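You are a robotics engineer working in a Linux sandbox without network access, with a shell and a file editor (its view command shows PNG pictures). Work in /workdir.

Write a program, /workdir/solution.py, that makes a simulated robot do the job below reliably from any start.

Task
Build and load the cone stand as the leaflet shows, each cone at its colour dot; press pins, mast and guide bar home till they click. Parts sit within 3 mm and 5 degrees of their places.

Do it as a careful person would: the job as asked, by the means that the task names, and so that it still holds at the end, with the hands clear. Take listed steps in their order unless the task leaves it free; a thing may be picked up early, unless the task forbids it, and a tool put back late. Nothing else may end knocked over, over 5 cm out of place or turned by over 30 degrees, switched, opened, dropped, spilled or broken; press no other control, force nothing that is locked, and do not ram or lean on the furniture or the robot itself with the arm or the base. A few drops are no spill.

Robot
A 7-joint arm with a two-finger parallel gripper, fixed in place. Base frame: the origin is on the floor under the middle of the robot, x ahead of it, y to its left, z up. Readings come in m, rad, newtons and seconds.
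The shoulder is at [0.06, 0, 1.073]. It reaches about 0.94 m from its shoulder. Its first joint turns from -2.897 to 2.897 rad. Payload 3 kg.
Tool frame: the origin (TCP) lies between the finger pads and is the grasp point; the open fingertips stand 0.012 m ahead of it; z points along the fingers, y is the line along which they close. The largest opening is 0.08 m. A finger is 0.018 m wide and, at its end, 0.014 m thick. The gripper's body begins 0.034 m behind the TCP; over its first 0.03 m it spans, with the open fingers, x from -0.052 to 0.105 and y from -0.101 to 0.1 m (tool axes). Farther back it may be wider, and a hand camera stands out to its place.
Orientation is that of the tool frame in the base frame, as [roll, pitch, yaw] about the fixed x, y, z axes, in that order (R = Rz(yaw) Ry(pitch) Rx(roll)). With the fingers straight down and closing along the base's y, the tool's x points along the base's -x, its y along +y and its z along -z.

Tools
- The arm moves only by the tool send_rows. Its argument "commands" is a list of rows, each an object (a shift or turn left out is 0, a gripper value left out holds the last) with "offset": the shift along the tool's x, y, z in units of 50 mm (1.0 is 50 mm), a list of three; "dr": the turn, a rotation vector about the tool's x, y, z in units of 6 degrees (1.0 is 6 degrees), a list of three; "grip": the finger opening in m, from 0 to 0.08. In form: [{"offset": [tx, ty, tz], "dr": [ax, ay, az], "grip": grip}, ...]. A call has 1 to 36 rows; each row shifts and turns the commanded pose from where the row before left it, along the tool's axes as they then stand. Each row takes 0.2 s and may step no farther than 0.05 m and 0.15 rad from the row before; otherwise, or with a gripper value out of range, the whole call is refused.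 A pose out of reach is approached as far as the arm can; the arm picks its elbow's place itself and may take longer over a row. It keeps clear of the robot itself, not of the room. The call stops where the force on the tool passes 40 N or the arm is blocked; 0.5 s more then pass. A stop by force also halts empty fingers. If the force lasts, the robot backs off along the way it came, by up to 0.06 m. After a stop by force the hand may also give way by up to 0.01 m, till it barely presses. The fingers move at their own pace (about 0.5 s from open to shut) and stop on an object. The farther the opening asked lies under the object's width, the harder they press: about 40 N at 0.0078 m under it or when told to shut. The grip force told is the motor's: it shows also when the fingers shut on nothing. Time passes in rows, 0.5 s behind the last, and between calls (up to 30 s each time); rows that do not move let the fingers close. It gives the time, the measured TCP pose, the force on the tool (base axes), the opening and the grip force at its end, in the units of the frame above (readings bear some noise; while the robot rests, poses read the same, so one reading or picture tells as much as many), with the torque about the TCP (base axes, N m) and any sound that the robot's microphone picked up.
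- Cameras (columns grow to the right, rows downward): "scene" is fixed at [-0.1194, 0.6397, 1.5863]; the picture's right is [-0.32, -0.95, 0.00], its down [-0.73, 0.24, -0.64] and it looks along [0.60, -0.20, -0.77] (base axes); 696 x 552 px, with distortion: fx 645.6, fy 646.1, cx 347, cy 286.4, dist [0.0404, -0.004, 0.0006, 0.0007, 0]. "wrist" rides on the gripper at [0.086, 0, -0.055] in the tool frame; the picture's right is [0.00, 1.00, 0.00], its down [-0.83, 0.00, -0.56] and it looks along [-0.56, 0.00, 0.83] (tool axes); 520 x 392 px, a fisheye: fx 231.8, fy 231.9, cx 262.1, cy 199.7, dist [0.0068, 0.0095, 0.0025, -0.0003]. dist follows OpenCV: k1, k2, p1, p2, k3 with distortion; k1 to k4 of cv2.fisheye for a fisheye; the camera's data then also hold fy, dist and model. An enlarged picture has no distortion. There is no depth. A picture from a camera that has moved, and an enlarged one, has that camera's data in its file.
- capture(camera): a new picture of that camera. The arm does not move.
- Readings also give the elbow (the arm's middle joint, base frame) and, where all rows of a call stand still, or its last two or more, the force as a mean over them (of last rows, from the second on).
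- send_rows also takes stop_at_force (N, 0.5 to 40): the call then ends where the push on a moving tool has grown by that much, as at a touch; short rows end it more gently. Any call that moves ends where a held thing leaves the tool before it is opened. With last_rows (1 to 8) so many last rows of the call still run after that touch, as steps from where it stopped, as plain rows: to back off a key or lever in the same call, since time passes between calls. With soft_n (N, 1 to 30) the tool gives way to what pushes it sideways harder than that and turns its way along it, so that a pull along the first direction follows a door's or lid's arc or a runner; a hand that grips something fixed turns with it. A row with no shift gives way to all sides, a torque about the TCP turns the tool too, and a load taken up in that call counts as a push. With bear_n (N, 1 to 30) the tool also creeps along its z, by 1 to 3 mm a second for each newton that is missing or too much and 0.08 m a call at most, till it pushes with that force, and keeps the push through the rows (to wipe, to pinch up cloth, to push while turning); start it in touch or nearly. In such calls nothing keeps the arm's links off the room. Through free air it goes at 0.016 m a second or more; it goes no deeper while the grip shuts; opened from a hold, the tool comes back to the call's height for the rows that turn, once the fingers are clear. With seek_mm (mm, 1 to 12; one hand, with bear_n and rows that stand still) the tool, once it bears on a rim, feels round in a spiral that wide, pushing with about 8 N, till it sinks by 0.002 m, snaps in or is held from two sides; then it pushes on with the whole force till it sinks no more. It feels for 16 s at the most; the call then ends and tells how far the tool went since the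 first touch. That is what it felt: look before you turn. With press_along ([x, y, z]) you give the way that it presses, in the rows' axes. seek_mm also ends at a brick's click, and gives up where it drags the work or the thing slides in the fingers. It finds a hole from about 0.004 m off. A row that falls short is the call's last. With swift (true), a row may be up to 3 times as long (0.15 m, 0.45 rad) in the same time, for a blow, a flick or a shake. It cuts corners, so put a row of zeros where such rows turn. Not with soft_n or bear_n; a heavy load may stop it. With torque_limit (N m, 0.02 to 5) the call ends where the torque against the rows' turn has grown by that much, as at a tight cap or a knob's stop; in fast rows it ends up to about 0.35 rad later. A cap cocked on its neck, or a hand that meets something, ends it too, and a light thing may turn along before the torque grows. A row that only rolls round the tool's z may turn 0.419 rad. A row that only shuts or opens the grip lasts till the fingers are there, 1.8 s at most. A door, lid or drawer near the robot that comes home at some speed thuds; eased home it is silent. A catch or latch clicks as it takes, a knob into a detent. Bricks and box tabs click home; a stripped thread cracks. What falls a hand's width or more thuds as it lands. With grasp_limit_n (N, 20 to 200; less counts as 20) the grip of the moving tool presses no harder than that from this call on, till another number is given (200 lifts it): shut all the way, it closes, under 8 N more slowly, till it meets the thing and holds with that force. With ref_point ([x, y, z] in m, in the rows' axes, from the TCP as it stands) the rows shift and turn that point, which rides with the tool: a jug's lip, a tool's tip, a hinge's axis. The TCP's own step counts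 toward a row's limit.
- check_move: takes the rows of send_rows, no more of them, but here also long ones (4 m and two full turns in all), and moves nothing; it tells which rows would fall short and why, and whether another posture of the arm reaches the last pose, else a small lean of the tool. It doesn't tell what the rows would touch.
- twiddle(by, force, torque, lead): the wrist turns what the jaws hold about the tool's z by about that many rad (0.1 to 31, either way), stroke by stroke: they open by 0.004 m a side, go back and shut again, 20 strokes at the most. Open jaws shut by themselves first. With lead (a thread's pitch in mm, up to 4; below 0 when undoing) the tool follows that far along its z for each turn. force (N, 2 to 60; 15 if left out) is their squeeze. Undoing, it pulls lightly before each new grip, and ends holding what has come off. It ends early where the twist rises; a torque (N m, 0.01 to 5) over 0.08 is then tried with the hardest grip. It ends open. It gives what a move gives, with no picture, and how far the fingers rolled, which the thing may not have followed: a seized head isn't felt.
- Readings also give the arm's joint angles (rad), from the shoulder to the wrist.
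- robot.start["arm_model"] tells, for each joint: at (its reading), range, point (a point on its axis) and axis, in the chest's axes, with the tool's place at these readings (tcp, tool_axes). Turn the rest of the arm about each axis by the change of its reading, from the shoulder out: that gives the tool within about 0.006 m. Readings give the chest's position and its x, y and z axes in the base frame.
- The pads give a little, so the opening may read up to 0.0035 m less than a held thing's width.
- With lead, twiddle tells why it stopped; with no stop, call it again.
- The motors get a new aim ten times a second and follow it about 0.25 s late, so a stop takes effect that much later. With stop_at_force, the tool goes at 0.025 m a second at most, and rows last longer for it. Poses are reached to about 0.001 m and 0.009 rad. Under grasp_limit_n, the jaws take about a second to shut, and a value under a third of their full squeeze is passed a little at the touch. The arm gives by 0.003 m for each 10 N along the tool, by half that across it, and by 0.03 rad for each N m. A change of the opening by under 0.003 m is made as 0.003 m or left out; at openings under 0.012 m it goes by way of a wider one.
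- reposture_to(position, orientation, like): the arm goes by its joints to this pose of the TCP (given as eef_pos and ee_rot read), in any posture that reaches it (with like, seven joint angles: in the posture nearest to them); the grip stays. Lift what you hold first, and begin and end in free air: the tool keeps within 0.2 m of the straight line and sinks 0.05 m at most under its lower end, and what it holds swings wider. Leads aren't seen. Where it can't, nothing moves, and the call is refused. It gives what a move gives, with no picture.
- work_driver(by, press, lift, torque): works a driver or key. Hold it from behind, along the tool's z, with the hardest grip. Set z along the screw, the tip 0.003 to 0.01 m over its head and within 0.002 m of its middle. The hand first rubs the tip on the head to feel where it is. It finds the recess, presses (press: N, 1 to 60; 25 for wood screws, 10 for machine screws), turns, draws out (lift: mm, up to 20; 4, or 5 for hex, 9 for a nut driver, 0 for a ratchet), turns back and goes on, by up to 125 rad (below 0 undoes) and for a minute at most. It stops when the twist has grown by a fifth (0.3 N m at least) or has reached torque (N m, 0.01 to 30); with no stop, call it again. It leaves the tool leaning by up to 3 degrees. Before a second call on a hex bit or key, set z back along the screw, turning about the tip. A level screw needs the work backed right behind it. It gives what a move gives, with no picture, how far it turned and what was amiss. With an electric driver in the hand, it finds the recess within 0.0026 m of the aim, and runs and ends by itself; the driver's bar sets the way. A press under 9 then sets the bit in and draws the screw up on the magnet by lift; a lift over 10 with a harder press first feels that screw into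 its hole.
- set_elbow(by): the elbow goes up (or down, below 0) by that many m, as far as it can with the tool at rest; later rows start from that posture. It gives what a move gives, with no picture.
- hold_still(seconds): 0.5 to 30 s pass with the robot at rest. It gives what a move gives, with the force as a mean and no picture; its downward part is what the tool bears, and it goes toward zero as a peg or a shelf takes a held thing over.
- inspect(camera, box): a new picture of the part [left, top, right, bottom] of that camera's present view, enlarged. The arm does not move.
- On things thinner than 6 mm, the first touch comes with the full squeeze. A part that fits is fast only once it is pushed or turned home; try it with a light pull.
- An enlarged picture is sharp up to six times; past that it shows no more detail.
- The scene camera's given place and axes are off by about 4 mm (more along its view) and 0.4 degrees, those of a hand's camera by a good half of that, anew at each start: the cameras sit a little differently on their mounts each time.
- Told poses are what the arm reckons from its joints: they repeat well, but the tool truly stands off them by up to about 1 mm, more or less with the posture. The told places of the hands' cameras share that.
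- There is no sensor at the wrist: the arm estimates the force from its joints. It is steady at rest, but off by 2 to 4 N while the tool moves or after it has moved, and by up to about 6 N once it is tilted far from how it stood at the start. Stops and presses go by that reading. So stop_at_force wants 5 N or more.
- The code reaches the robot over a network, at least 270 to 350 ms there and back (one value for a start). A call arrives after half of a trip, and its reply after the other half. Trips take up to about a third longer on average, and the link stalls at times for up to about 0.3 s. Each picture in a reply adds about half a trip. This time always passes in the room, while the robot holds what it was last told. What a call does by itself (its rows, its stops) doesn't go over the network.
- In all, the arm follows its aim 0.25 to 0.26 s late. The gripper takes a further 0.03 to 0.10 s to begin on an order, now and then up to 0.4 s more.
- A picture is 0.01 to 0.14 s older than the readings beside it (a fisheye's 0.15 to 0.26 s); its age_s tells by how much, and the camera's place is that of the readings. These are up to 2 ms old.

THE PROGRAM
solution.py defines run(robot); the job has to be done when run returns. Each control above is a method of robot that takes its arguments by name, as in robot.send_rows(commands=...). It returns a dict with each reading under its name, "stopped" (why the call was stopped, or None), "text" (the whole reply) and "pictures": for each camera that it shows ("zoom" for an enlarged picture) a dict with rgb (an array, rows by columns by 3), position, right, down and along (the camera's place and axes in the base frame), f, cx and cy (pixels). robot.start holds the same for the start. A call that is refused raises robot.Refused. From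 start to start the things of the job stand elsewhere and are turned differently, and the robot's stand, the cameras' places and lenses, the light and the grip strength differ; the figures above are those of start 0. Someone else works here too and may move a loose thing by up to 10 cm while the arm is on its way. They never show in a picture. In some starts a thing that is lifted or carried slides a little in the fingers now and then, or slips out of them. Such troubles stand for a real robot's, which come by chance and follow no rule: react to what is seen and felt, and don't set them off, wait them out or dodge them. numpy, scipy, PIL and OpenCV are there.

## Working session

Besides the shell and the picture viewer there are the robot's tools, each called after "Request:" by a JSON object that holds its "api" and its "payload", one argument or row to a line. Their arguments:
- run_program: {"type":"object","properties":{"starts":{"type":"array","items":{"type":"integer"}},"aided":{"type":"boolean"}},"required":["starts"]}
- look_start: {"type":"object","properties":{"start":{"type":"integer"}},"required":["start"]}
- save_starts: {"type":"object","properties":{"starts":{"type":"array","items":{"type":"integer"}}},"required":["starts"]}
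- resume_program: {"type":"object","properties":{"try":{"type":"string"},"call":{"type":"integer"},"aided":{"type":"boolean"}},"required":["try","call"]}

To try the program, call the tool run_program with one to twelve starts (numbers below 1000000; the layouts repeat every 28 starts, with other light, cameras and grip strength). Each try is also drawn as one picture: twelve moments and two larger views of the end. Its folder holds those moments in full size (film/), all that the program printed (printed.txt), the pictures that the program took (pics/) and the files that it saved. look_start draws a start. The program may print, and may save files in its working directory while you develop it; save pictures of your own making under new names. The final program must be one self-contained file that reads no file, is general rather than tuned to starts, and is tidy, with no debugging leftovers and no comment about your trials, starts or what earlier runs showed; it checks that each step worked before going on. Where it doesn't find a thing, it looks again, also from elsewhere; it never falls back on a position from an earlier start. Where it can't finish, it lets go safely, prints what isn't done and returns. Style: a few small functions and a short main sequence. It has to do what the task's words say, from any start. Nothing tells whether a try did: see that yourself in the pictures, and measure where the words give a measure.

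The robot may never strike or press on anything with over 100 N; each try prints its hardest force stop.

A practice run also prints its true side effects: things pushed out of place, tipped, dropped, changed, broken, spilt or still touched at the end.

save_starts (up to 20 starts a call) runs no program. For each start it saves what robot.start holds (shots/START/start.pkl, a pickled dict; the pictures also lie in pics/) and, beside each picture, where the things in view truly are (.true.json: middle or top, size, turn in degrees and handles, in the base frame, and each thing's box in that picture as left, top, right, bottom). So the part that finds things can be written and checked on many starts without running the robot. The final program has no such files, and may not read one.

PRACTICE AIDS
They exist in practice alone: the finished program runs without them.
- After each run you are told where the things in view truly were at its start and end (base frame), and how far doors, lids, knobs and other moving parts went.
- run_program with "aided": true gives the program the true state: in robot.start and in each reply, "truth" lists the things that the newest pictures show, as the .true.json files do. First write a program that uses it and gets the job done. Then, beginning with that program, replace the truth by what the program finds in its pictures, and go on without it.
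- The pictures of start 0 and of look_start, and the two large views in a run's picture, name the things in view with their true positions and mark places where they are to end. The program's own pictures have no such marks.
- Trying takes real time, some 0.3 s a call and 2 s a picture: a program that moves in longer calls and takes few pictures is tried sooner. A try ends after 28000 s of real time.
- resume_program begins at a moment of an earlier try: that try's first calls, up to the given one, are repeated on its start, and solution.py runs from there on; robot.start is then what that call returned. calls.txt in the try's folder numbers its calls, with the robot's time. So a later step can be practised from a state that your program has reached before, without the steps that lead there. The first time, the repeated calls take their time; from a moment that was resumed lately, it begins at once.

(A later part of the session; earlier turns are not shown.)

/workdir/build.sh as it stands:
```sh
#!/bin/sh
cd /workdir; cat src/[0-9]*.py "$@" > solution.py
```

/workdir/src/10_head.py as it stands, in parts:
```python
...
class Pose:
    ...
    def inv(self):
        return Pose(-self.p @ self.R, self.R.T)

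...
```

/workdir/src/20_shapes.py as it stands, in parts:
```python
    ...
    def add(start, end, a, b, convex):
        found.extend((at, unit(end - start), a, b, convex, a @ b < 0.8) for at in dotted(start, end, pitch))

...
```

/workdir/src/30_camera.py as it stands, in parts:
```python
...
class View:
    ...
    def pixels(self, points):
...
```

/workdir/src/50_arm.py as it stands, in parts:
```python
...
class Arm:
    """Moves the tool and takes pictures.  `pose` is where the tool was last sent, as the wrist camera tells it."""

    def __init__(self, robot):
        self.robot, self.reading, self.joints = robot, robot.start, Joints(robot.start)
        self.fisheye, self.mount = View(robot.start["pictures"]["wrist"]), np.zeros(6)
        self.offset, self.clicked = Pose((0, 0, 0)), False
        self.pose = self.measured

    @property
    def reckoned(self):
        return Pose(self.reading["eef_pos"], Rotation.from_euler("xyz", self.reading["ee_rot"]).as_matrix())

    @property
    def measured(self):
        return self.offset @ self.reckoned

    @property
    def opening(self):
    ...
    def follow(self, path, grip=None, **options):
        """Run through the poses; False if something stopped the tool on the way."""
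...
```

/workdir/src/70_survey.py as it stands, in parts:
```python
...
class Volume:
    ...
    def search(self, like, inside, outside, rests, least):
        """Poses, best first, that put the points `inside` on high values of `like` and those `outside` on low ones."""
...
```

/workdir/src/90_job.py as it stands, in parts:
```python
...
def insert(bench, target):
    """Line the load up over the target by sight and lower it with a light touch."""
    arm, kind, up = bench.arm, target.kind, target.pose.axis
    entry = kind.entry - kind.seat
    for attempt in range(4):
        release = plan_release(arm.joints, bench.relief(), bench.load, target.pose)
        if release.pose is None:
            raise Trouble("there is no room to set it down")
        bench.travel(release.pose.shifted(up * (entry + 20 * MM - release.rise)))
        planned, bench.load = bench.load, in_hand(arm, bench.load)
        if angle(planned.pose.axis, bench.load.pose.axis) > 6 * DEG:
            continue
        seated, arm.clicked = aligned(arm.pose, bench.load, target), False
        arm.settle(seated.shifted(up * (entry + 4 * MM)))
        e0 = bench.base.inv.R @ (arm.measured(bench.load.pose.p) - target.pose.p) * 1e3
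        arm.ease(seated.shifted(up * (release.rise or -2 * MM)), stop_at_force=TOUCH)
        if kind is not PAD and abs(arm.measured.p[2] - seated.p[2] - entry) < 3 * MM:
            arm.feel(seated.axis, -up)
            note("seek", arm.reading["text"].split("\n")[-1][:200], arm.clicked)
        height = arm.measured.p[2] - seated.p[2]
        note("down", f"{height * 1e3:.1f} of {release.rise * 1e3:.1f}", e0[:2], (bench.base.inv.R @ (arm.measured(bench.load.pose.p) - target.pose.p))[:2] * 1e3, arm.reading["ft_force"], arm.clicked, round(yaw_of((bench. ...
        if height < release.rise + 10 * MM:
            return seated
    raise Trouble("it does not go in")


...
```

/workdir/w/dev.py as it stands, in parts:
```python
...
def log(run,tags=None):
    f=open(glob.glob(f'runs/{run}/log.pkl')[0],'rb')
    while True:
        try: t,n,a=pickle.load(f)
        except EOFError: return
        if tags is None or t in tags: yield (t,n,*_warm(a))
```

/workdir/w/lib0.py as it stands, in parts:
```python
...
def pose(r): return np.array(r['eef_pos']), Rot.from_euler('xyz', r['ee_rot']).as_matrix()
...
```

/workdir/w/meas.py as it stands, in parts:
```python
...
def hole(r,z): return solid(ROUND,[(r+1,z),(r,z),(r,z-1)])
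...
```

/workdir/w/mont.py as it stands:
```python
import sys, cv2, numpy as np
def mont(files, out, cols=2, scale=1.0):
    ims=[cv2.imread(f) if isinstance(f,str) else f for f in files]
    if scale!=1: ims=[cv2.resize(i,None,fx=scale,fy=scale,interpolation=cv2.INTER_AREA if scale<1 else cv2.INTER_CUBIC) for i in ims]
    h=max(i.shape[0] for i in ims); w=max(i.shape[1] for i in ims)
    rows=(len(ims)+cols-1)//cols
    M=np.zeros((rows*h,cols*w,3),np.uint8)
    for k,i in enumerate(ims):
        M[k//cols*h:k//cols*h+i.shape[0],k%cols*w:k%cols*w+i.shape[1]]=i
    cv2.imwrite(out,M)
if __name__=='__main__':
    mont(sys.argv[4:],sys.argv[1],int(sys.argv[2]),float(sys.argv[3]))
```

```bash
cd /workdir && python - <<'E'
def sub(f,a,b):
    s=open(f).read(); assert a in s,(f,a); open(f,'w').write(s.replace(a,b))
sub('src/50_arm.py','''    @property
    def askew(self):''','''    def feel(self, way):
        """Bear lightly on a rim and feel round for the hole."""
        self.follow([self.pose] * 2, bear_n=9, seek_mm=3, press_along=(way @ self.pose.R).tolist())
        self.pose = self.measured

    @property
    def askew(self):''')
sub('src/90_job.py','arm.feel(seated.axis, -up)','arm.feel(-up)')
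sub('src/90_job.py','''arm.reading["text"].split("\\n")[-1][:200], arm.clicked)''','''{k: v for k, v in arm.reading.items() if k not in ("text", "truth", "pictures", "joint angles", "chest axes", "chest position", "elbow")})''')
E
./build.sh w/dbg.py; python -c "exec(open('solution.py').read())"
```

```text
(no output)
```

Request:
{"api": "run_program", "payload": {
  "starts": [28,29,30,32,34,35],
  "aided": true
}}

```text
start 28: the program ran to its end; ended at 160 s after 95 calls; force stops 0; side effects: none; picture: runs/016_start28/film.png
truly, at the start (base frame, m): felt pad middle [0.739, 0.414, 0.76], turned -45.0 degrees; cone holder middle [0.623, 0.316, 0.769], turned -141.0 degrees; overlock cone middle [0.234, 0.712, 0.804], turned -45.0 degrees; felt pad middle [0.804, 0.349, 0.76], turned -45.0 degrees; cone holder middle [0.537, 0.318, 0.769], turned 0.0 degrees; overlock cone middle [0.365, 0.667, 0.804], turned -132.0 degrees; felt pad middle [0.675, 0.35, 0.76], turned -45.0 degrees; cone holder middle [0.634, 0.25, 0.769], turned -162.0 degrees; overlock cone middle [0.236, 0.584, 0.804], turned 112.0 degrees; felt pad middle [0.74, 0.285, 0.76], turned -45.0 degrees; cone holder middle [0.46, 0.341, 0.769], turned -146.0 degrees; overlock cone middle [0.3, 0.774, 0.804], turned -45.0 degrees; spool pin middle [0.315, 0.513, 0.791], turned -45.0 degrees; spool pin middle [0.35, 0.477, 0.791], turned -45.0 degrees; spool pin middle [0.385, 0.442, 0.791], turned -45.0 degrees; spool pin middle [0.421, 0.407, 0.791], turned -45.0 degrees
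truly, at the end (base frame, m): felt pad middle [0.739, 0.414, 0.76], turned -45.0 degrees; cone holder middle [0.623, 0.316, 0.769], turned -141.0 degrees; overlock cone middle [0.234, 0.712, 0.804], turned -45.0 degrees; felt pad middle [0.804, 0.349, 0.76], turned -45.0 degrees; cone holder middle [0.537, 0.318, 0.769], turned 0.0 degrees; overlock cone middle [0.365, 0.667, 0.804], turned -132.0 degrees; felt pad middle [0.675, 0.35, 0.76], turned -45.0 degrees; cone holder middle [0.634, 0.25, 0.769], turned -162.0 degrees; overlock cone middle [0.236, 0.584, 0.804], turned 112.0 degrees; felt pad middle [0.741, 0.285, 0.76], turned -43.0 degrees; cone holder middle [0.46, 0.341, 0.769], turned -146.0 degrees; overlock cone middle [0.3, 0.774, 0.804], turned -45.0 degrees; spool pin middle [0.399, 0.572, 0.799], turned -60.0 degrees; spool pin middle [0.454, 0.516, 0.798], turned -60.0 degrees; spool pin middle [0.509, 0.461, 0.798], turned -75.0 degrees; spool pin middle [0.565, 0.407, 0.798], turned -45.0 degrees
the arm was stopped on its way 4
not done: there is no free place on the board

start 29: the program ran to its end; ended at 270 s after 130 calls; force stops 0; side effects: none; picture: runs/016_start29/film.png
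truly, at the start (base frame, m): felt pad middle [0.739, 0.414, 0.76], turned -45.0 degrees; cone holder middle [0.453, 0.374, 0.769], turned -165.0 degrees; overlock cone middle [0.215, 0.735, 0.804], turned -110.0 degrees; felt pad middle [0.804, 0.349, 0.76], turned -45.0 degrees; cone holder middle [0.511, 0.332, 0.769], turned -148.0 degrees; overlock cone middle [0.366, 0.73, 0.804], turned 131.0 degrees; felt pad middle [0.675, 0.35, 0.76], turned -45.0 degrees; cone holder middle [0.632, 0.277, 0.769], turned 80.0 degrees; overlock cone middle [0.318, 0.663, 0.804], turned -136.0 degrees; felt pad middle [0.74, 0.285, 0.76], turned -45.0 degrees; cone holder middle [0.654, 0.155, 0.769], turned 75.0 degrees; overlock cone middle [0.344, 0.854, 0.804], turned -123.0 degrees; spool pin middle [0.315, 0.513, 0.791], turned -45.0 degrees; spool pin middle [0.35, 0.477, 0.791], turned -45.0 degrees; spool pin middle [0.385, 0.442, 0.791], turned -45.0 degrees; spool pin middle [0.421, 0.407, 0.791], turned -45.0 degrees
truly, at the end (base frame, m): felt pad middle [0.739, 0.414, 0.76], turned -45.0 degrees; cone holder middle [0.453, 0.374, 0.769], turned -165.0 degrees; overlock cone middle [0.215, 0.735, 0.804], turned -110.0 degrees; felt pad middle [0.804, 0.349, 0.76], turned -45.0 degrees; cone holder middle [0.511, 0.332, 0.769], turned -148.0 degrees; overlock cone middle [0.366, 0.73, 0.804], turned 131.0 degrees; felt pad middle [0.675, 0.35, 0.76], turned -45.0 degrees; cone holder middle [0.632, 0.277, 0.769], turned 80.0 degrees; overlock cone middle [0.318, 0.663, 0.804], turned -136.0 degrees; felt pad middle [0.74, 0.285, 0.76], turned -45.0 degrees; cone holder middle [0.654, 0.155, 0.769], turned 75.0 degrees; overlock cone middle [0.344, 0.854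, 0.804], turned -123.0 degrees; spool pin middle [0.399, 0.572, 0.798], turned -60.0 degrees; spool pin middle [0.454, 0.517, 0.798], turned -59.0 degrees; spool pin middle [0.384, 0.439, 0.792], turned -60.0 degrees; spool pin middle [0.51, 0.462, 0.798], turned -45.0 degrees
the arm was stopped on its way 2
none is in sight and within reach 3
none is in sight and within reach 3
none is in sight and within reach 3
not done: gave up

start 30: the program ran to its end; ended at 609 s after 323 calls; force stops 0; side effects: none; picture: runs/016_start30/film.png
truly, at the start (base frame, m): felt pad middle [0.633, 0.378, 0.76], turned -45.0 degrees; cone holder middle [0.509, 0.173, 0.769], turned 164.0 degrees; overlock cone middle [0.107, 0.688, 0.804], turned 47.0 degrees; felt pad middle [0.698, 0.313, 0.76], turned -45.0 degrees; cone holder middle [0.489, 0.25, 0.769], turned -46.0 degrees; overlock cone middle [0.25, 0.694, 0.804], turned -168.0 degrees; felt pad middle [0.569, 0.315, 0.76], turned -45.0 degrees; cone holder middle [0.557, 0.228, 0.769], turned -167.0 degrees; overlock cone middle [0.071, 0.581, 0.804], turned -53.0 degrees; felt pad middle [0.634, 0.25, 0.76], turned -45.0 degrees; cone holder middle [0.316, 0.278, 0.764], turned 122.0 degrees; overlock cone middle [0.177, 0.762, 0.804], turned 49.0 degrees; spool pin middle [0.209, 0.477, 0.791], turned -45.0 degrees; spool pin middle [0.244, 0.442, 0.791], turned -45.0 degrees; spool pin middle [0.279, 0.407, 0.791], turned -45.0 degrees; spool pin middle [0.315, 0.371, 0.791], turned -45.0 degrees
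truly, at the end (base frame, m): felt pad middle [0.458, 0.371, 0.775], turned -165.0 degrees; overlock cone middle [0.293, 0.537, 0.834], turned 47.0 degrees; felt pad middle [0.403, 0.426, 0.775], turned 16.0 degrees; overlock cone middle [0.348, 0.483, 0.834], turned 178.0 degrees; felt pad middle [0.348, 0.482, 0.775], turned 1.0 degrees; overlock cone middle [0.404, 0.428, 0.834], turned -53.0 degrees; felt pad middle [0.293, 0.536, 0.775], turned 21.0 degrees; overlock cone middle [0.459, 0.371, 0.834], turned -27.0 degrees; guide mast middle [0.416, 0.495, 0.86], turned -45.0 degrees; thread guide bar middle [0.416, 0.495, 0.967], turned -45.0 degrees; cone stand base middle [0.387, 0.465, 0.765], turned -45.0 degrees; cone stand kit board middle [0.385, 0.463, 0.757], turned -45.0 degrees
done

start 32: the program ran to its end; ended at 292 s after 130 calls; force stops 0; side effects: none; picture: runs/016_start32/film.png
truly, at the start (base frame, m): felt pad middle [0.598, 0.414, 0.76], turned -45.0 degrees; cone holder middle [0.314, 0.365, 0.769], turned 27.0 degrees; overlock cone middle [0.119, 0.735, 0.804], turned 65.0 degrees; felt pad middle [0.663, 0.349, 0.76], turned -45.0 degrees; cone holder middle [0.403, 0.304, 0.769], turned -45.0 degrees; overlock cone middle [0.226, 0.707, 0.804], turned -45.0 degrees; felt pad middle [0.534, 0.35, 0.76], turned -45.0 degrees; cone holder middle [0.512, 0.239, 0.769], turned 116.0 degrees; overlock cone middle [0.159, 0.6, 0.804], turned -140.0 degrees; felt pad middle [0.599, 0.285, 0.76], turned -45.0 degrees; cone holder middle [0.51, 0.124, 0.769], turned -92.0 degrees; overlock cone middle [0.25, 0.813, 0.804], turned 25.0 degrees; spool pin middle [0.173, 0.513, 0.791], turned -45.0 degrees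; spool pin middle [0.209, 0.477, 0.791], turned -45.0 degrees; spool pin middle [0.244, 0.442, 0.791], turned -45.0 degrees; spool pin middle [0.279, 0.407, 0.791], turned -45.0 degrees
truly, at the end (base frame, m): felt pad middle [0.598, 0.414, 0.76], turned -45.0 degrees; cone holder middle [0.314, 0.365, 0.769], turned 27.0 degrees; overlock cone middle [0.119, 0.735, 0.804], turned 65.0 degrees; felt pad middle [0.663, 0.349, 0.76], turned -45.0 degrees; cone holder middle [0.403, 0.304, 0.769], turned -45.0 degrees; overlock cone middle [0.226, 0.707, 0.804], turned -45.0 degrees; felt pad middle [0.534, 0.35, 0.76], turned -45.0 degrees; cone holder middle [0.512, 0.239, 0.769], turned 116.0 degrees; overlock cone middle [0.159, 0.6, 0.804], turned -140.0 degrees; felt pad middle [0.599, 0.285, 0.76], turned -45.0 degrees; cone holder middle [0.51, 0.124, 0.769], turned -92.0 degrees; overlock cone middle [0.25, 0.813, 0.804], turned 25.0 degrees; spool pin middle [0.257, 0.572, 0.798], turned -45.0 degrees; spool pin middle [0.313, 0.517, 0.798], turned -75.0 degrees; spool pin middle [0.336, 0.411, 0.767], turned 101.0 degrees; spool pin middle [0.368, 0.462, 0.798], turned -45.0 degrees
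the arm was stopped on its way 2
none is in sight and within reach 3
none is in sight and within reach 3
none is in sight and within reach 3
not done: gave up

start 34: the program ran to its end; ended at 670 s after 349 calls; force stops 0; side effects: none; picture: runs/016_start34/film.png
truly, at the start (base frame, m): felt pad middle [0.633, 0.378, 0.76], turned -45.0 degrees; cone holder middle [0.39, 0.32, 0.769], turned 26.0 degrees; overlock cone middle [0.058, 0.676, 0.804], turned -55.0 degrees; felt pad middle [0.698, 0.313, 0.76], turned -45.0 degrees; cone holder middle [0.543, 0.253, 0.769], turned 58.0 degrees; overlock cone middle [0.211, 0.625, 0.804], turned -48.0 degrees; felt pad middle [0.569, 0.315, 0.76], turned -45.0 degrees; cone holder middle [0.426, 0.269, 0.769], turned 156.0 degrees; overlock cone middle [0.153, 0.534, 0.804], turned 54.0 degrees; felt pad middle [0.634, 0.25, 0.76], turned -45.0 degrees; cone holder middle [0.549, 0.088, 0.769], turned 56.0 degrees; overlock cone middle [0.223, 0.795, 0.804], turned -35.0 degrees; spool pin middle [0.209, 0.477, 0.791], turned -45.0 degrees; spool pin middle [0.244, 0.442, 0.791], turned -45.0 degrees; spool pin middle [0.279, 0.407, 0.791], turned -45.0 degrees; spool pin middle [0.315, 0.371, 0.791], turned -45.0 degrees
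truly, at the end (base frame, m): felt pad middle [0.458, 0.371, 0.775], turned -166.0 degrees; overlock cone middle [0.293, 0.538, 0.834], turned -54.0 degrees; felt pad middle [0.403, 0.427, 0.775], turned 16.0 degrees; overlock cone middle [0.347, 0.483, 0.834], turned -63.0 degrees; felt pad middle [0.347, 0.481, 0.775], turned -8.0 degrees; cone holder middle [0.459, 0.371, 0.799], turned -180.0 degrees; overlock cone middle [0.403, 0.426, 0.834], turned 69.0 degrees; felt pad middle [0.293, 0.536, 0.775], turned 16.0 degrees; overlock cone middle [0.46, 0.372, 0.834], turned -109.0 degrees; guide mast middle [0.416, 0.494, 0.86], turned -45.0 degrees; thread guide bar middle [0.416, 0.494, 0.967], turned -45.0 degrees; cone stand base middle [0.387, 0.465, 0.765], turned -45.0 degrees; cone stand kit board middle [0.385, 0.463, 0.757], turned -45.0 degrees
the arm was stopped on its way 11
the arm was stopped on its way 17
done

start 35: the program ran to its end; ended at 619 s after 314 calls; force stops 0; side effects: none; picture: runs/016_start35/film.png
truly, at the start (base frame, m): felt pad middle [0.668, 0.414, 0.76], turned -45.0 degrees; cone holder middle [0.39, 0.37, 0.769], turned -83.0 degrees; overlock cone middle [0.085, 0.691, 0.804], turned 13.0 degrees; felt pad middle [0.733, 0.349, 0.76], turned -45.0 degrees; cone holder middle [0.45, 0.314, 0.769], turned -73.0 degrees; overlock cone middle [0.299, 0.814, 0.804], turned -29.0 degrees; felt pad middle [0.605, 0.35, 0.76], turned -45.0 degrees; cone holder middle [0.562, 0.26, 0.769], turned -3.0 degrees; overlock cone middle [0.222, 0.659, 0.804], turned -21.0 degrees; felt pad middle [0.67, 0.285, 0.76], turned -45.0 degrees; cone holder middle [0.469, 0.248, 0.769], turned 58.0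 degrees; overlock cone middle [0.169, 0.781, 0.804], turned -5.0 degrees; spool pin middle [0.244, 0.513, 0.791], turned -45.0 degrees; spool pin middle [0.279, 0.477, 0.791], turned -45.0 degrees; spool pin middle [0.315, 0.442, 0.791], turned -45.0 degrees; spool pin middle [0.35, 0.407, 0.791], turned -45.0 degrees
truly, at the end (base frame, m): felt pad middle [0.493, 0.406, 0.775], turned -164.0 degrees; overlock cone middle [0.329, 0.572, 0.834], turned -17.0 degrees; felt pad middle [0.438, 0.462, 0.775], turned 29.0 degrees; overlock cone middle [0.384, 0.517, 0.834], turned 0.0 degrees; felt pad middle [0.383, 0.516, 0.775], turned -1.0 degrees; overlock cone middle [0.439, 0.462, 0.834], turned -52.0 degrees; felt pad middle [0.328, 0.572, 0.775], turned 23.0 degrees; cone holder middle [0.494, 0.406, 0.799], turned 74.0 degrees; overlock cone middle [0.374, 0.687, 0.772], turned -137.0 degrees; spool pin middle [0.494, 0.406, 0.797], turned -60.0 degrees; guide mast middle [0.619, 0.463, 0.854], turned -45.0 degrees; thread guide bar middle [0.512, 0.275, 0.767], turned 135.0 degrees; cone stand base middle [0.422, 0.5, 0.765], turned -45.0 degrees; cone stand kit board middle [0.42, 0.499, 0.757], turned -45.0 degrees; cone stand leaflet middle [0.721, 0.657, 0.873], turned -58.0 degrees
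the arm was stopped on its way 14
none is in sight and within reach 15
none is in sight and within reach 15
none is in sight and within reach 15
not done: gave up
```

```bash
cd /workdir; cat > w/tr.py <<'E'
# tr.py RUN... : troubles with context
exec(open('w/dev.py').read())
import re
for run in sys.argv[1:]:
  for d in sorted(glob.glob(f'runs/{run}*')):
    run=d[5:]; L=open(d+'/notes.txt').read().split('\n'); base=next(log(run,['survey']))[3]; Q={e[1]:e for e in log(run,['q'])}
    print('==',run); last=''; seen=set()
    for l in L:
        n=int(re.match(r'\[(\d+)',l+'[0').group(1)) if l else 0
        if 'CHOOSE' in l: last=l[:70]
        if 'STOPPED' in l or 'REACH' in l or 'thud' in l:
            print('  ',last,'\n     ',l[:110],np.round(base.inv(Q[n][4])*1e3) if n in Q else '',Q[n][6:8] if n in Q else '')
        if ('TROUBLE' in l or 'stock' in l and n>20) and l.split(']',1)[1][:60] not in seen: print('     ',l[:230]); seen.add(l.split(']',1)[1][:60])
        if 'seek' in l: print('     ',last[:30],l[:600])
        m=re.search(r'hand q (\S+) (\S+) \[(.*?)\] \[(.*?)\] \[(.*?)\]',l)
        if m and (np.abs(np.array(m[3].split(),float)).max()>2.2 or np.abs(np.array(m[5].split(),float)).max()>2.5 or m[1]!=m[2]): print('     ',last[:30],l[:110])
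E
python w/tr.py 016_
```

```text
== 016_start28
   [89] CHOOSE felt pad [327.4  38.4 -15. ] cost 0.68 rise 0 60 0 
      [94]   STOPPED stopped in row 3: the held thing left the tool; the commanded pose is now the measured one [326.  40.  -6.] (0.0452, 3.2)
   [89] CHOOSE felt pad [327.4  38.4 -15. ] cost 0.68 rise 0 60 0 
      [95]   STOPPED stopped in row 3: the held thing left the tool; the commanded pose is now the measured one [326.  41.  64.] (0.0475, 0.0)
      [95] TROUBLE the arm was stopped on its way
== 016_start29
   [55] CHOOSE pin [ -34.5 -101.9  -22.1] cost 0.01 rise 0 120 0 
      [61]   STOPPED stopped in row 5: the held thing left the tool; the commanded pose is now the measured one [ -35. -102.  165.] (0.0, 23.6)
      [61] TROUBLE the arm was stopped on its way
      [73] stock pin(16,-102,-22|0) fel(328,39,-15|0) fel(236,39,-15|0) fel(236,129,-15|0) fel(328,129,-15|0) hol(359,-114,-22|0) hol(132,-90,-22|0) hol(62,-101,-22|0) hol(257,-43,-22|0) pur(-363,-14,-22|0) yel(-252,89,-22|0) tea(-239,8
      [92] TROUBLE none is in sight and within reach
      [104] stock fel(328,39,-15|0) fel(236,129,-15|0) fel(236,39,-15|0) fel(328,128,-15|0) hol(359,-114,-22|0) hol(62,-101,-22|0) hol(132,-90,-22|0) hol(257,-43,-22|0) pur(-363,-14,-22|0) yel(-252,89,-22|0) tea(-239,8,-22|0) red(-355,1
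      [118] stock fel(328,38,-15|0) fel(236,38,-15|0) fel(236,128,-15|0) fel(328,128,-15|0) hol(359,-114,-22|0) hol(62,-101,-22|0) hol(132,-90,-22|0) hol(257,-43,-22|0) pur(-363,-14,-22|0) yel(-252,89,-22|0) tea(-239,8,-22|0) red(-355,1
      [130] stock fel(328,39,-15|0) fel(236,39,-15|0) fel(328,129,-15|0) fel(236,129,-15|0) hol(359,-114,-22|0) hol(132,-90,-22|0) hol(61,-101,-22|0) hol(257,-43,-22|0) pur(-363,-14,-22|0) yel(-252,89,-22|0) tea(-239,8,-22|0) red(-355,1
== 016_start30
   [97] CHOOSE felt pad [328.4  38.8 -15. ] cost 0.68 rise 0 60 0 
      [102]   STOPPED stopped in row 3: the held thing left the tool; the commanded pose is now the measured one [327.  38.  -7.] (0.0456, 3.7)
   [127] CHOOSE felt pad [328.8 129.  -15. ] cost 0.68 rise 0 60 0 
      [132]   STOPPED stopped in row 2: the held thing left the tool; the commanded pose is now the measured one [328. 129.  -5.] (0.0459, 3.6)
      [298] CHOOSE guide bar [220.7  [307] hand q 0.42 0.42 [ 2.4 -0.1 -0.8] [ 2.6 -0.  -0.8] [-0.2  0.4 -0.1] 0.0154 36.9
   [298] CHOOSE guide bar [220.7 -80.4 -23.9] cost 0.59 rise 0 0 0 
      [313]   STOPPED stopped in row 2: it sank and bears again, or is held from two sides; the commanded pose is no [  1.  58. 199.] (0.0154, 37.1)
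      [298] CHOOSE guide bar [220.7  [313] seek {'stopped': 'stopped in row 2: it sank and bears again, or is held from two sides; the commanded pose is now the measured one', 'time_s': 591.9, 'eef_pos': [0.4171, 0.4942, 0.9721], 'ee_rot': [-3.131, 0.001, -0.783], 'ft_force': [0.0, 0.4, 1.3], 'mean force': [-0.51, 0.13, 6.08], 'torque': [-0.04, -0.05, -0.01], 'gripper_width': 0.0154, 'gripper_force': 37.1, "joints allow a turn about the tool's z of": [3.665, -2.269], 'the tool went since the first touch': [0.0018, -0.002, -0.0148], 'stopped in row 2': 'it sank and bears again, or is held from two sides; the commanded pose is now 
== 016_start32
   [49] CHOOSE pin [ -34.2 -101.7  -22.1] cost 0.00 rise 0 120 0 
      [55]   STOPPED stopped in row 11: the held thing left the tool; the commanded pose is now the measured one [ 32. -12. 176.] (0.0, 27.9)
   [49] CHOOSE pin [ -34.2 -101.7  -22.1] cost 0.00 rise 0 120 0 
      [55]   HEARD thud [ 32. -12. 176.] (0.0, 27.9)
      [55] TROUBLE the arm was stopped on its way
      [69] stock pin(16,-102,-22|1) fel(327,38,-15|0) fel(235,38,-15|0) fel(235,128,-15|0) fel(327,127,-15|0) hol(378,-138,-22|0) hol(175,-86,-22|0) hol(298,-55,-22|0) hol(69,-106,-22|0) pur(-330,18,-22|0) yel(-234,74,-22|0) tea(-206,-4
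      [88] TROUBLE none is in sight and within reach
      [102] stock fel(327,38,-15|0) fel(235,128,-15|0) fel(235,38,-15|0) fel(327,128,-15|0) hol(378,-138,-22|0) hol(298,-55,-22|0) hol(175,-86,-22|0) hol(69,-106,-22|0) pur(-330,17,-22|0) yel(-234,74,-22|0) tea(-206,-49,-22|0) red(-292,
      [116] stock fel(326,38,-15|0) fel(235,127,-15|0) fel(235,38,-15|0) fel(327,127,-15|0) hol(378,-138,-22|0) hol(298,-55,-22|0) hol(175,-86,-22|0) hol(69,-106,-22|0) pur(-330,17,-22|0) yel(-234,74,-22|0) tea(-206,-50,-22|0) red(-292,
      [130] stock fel(326,38,-15|0) fel(235,38,-15|0) fel(235,127,-15|0) fel(326,127,-15|0) hol(378,-138,-22|0) hol(69,-106,-22|0) hol(175,-86,-22|0) hol(298,-55,-22|0) pur(-330,18,-22|0) yel(-234,74,-22|0) tea(-206,-50,-22|0) red(-292,
== 016_start34
      [160] CHOOSE holder [ 381.9 -1 [167] hand q 0.68 0.68 [-0.1 -0.5  5.3] [-0.1 -0.5  5.3] [-0.1 -0.   0. ] 0.0293 32.3
   [188] CHOOSE holder [166.5 -94.  -22. ] cost 0.11 rise 0 75 0 
      [194]   STOPPED stopped in row 5: the held thing left the tool; the commanded pose is now the measured one [166. -96. 125.] (0.0, 29.1)
      [194] TROUBLE the arm was stopped on its way
      [206] stock hol(168,-94,-22|0) pur(-382,-67,-22|0) yel(-238,4,-22|0) tea(-214,-100,-22|0) red(-350,135,-22|0) mas(166,129,-22|0) gui(-30,135,-22|0)
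   [303] CHOOSE guide bar [219.2 -80.4 -22.5] cost 0.59 rise 0 0 0 
      [310]   STOPPED stopped in row 4: the held thing left the tool; the commanded pose is now the measured one [221. -82. 110.] (0.0, 29.6)
      [324] stock gui(222,-81,-22|0)
== 016_start35
      [130] CHOOSE felt pad [235.6 1 [137] hand q 0.53 0.53 [0.9 1.6 1.5] [1.1 0.7 1.4] [ 5.8  1.1 -0. ] 0.0479 3.6
   [239] CHOOSE red cone [-378.6   36.6  -22. ] cost 0.21 rise 0 120 10 
      [245]   STOPPED stopped in row 12: the held thing left the tool; the commanded pose is now the measured one [-182.   20.  215.] (0.0, 27.4)
   [239] CHOOSE red cone [-378.6   36.6  -22. ] cost 0.21 rise 0 120 10 
      [245]   HEARD thud [-182.   20.  215.] (0.0, 27.4)
      [245] TROUBLE the arm was stopped on its way
      [257] stock yel(-309,151,-22|0) mas(167,128,-22|0) gui(223,-79,-22|0)
      [272] TROUBLE none is in sight and within reach
      [286] stock mas(166,128,-22|0) gui(223,-79,-22|0)
      [300] stock mas(166,128,-22|0) gui(223,-85,-37|0)
      [314] stock mas(167,129,-22|0) gui(223,-79,-22|0)
```

```bash
cd /workdir && cat > w/m16.py <<'E'
exec(open('w/dev.py').read())
def tr(run,n):
    T=[e for e in log(run,['truth']) if e[1]<=n][-1]; return eval(T[2])
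ims=[]
for run,c in (('016_start32',(0.336,0.411,0.767)),('016_start29',(0.384,0.439,0.792)),('016_start35',(0.374,0.687,0.772))):
    t,n,vs,base=list(log(run,['survey']))[1]
    print([ (x['name'],x['centre'],x['tilt'],x['foot_top_z']) for x in tr(run,n) if x['tilt']>1],base.inv(np.array(c))*1e3)
    for v in vs:
        u=v.pixels(np.array(c)); ims.append(cv2.resize(cv2.getRectSubPix(v.rgb[...,::-1].copy(),(130,130),tuple(map(float,u))),(325,325),interpolation=cv2.INTER_CUBIC))
mont(ims,'w/a.png',6,1)
# when did things move by themselves?
for run in ('014_start31',):
    last=None
    for t,n,T in log(run,['truth']):
        H=sorted(tuple(x['centre']) for x in eval(T) if x['name']=='cone holder')
        if 150<n<160: print(n,H)
E
python w/m16.py
```

```text
[('spool pin', [0.336, 0.411, 0.767], 70, [0.747, 0.787])] [ 52.6974 -57.6792  -3.1919]
[('spool pin', [0.384, 0.439, 0.792], 5, [0.749, 0.834])] [ -33.7604 -105.0177   20.7418]
[('overlock cone', [0.374, 0.687, 0.772], 95, [0.733, 0.812])] [-164.5394  113.1254   -0.0578]
151 [(0.363, 0.536, 0.799), (0.418, 0.48, 0.867), (0.535, 0.14, 0.765), (0.559, 0.295, 0.769)]
152 [(0.363, 0.536, 0.799), (0.419, 0.481, 0.804), (0.535, 0.14, 0.765), (0.559, 0.295, 0.769)]
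153 [(0.363, 0.536, 0.799), (0.419, 0.481, 0.799), (0.535, 0.14, 0.765), (0.559, 0.295, 0.769)]
154 [(0.363, 0.536, 0.799), (0.419, 0.481, 0.799), (0.535, 0.14, 0.765), (0.559, 0.295, 0.769)]
155 [(0.363, 0.536, 0.799), (0.419, 0.481, 0.799), (0.535, 0.14, 0.765), (0.559, 0.295, 0.769)]
156 [(0.363, 0.536, 0.799), (0.419, 0.481, 0.799), (0.503, 0.256, 0.769), (0.535, 0.14, 0.765)]
157 [(0.363, 0.536, 0.799), (0.419, 0.481, 0.799), (0.503, 0.256, 0.769), (0.535, 0.14, 0.765)]
158 [(0.363, 0.536, 0.799), (0.419, 0.481, 0.799), (0.503, 0.256, 0.769), (0.535, 0.14, 0.765)]
159 [(0.363, 0.536, 0.799), (0.419, 0.481, 0.799), (0.503, 0.256, 0.769), (0.535, 0.14, 0.765)]
```

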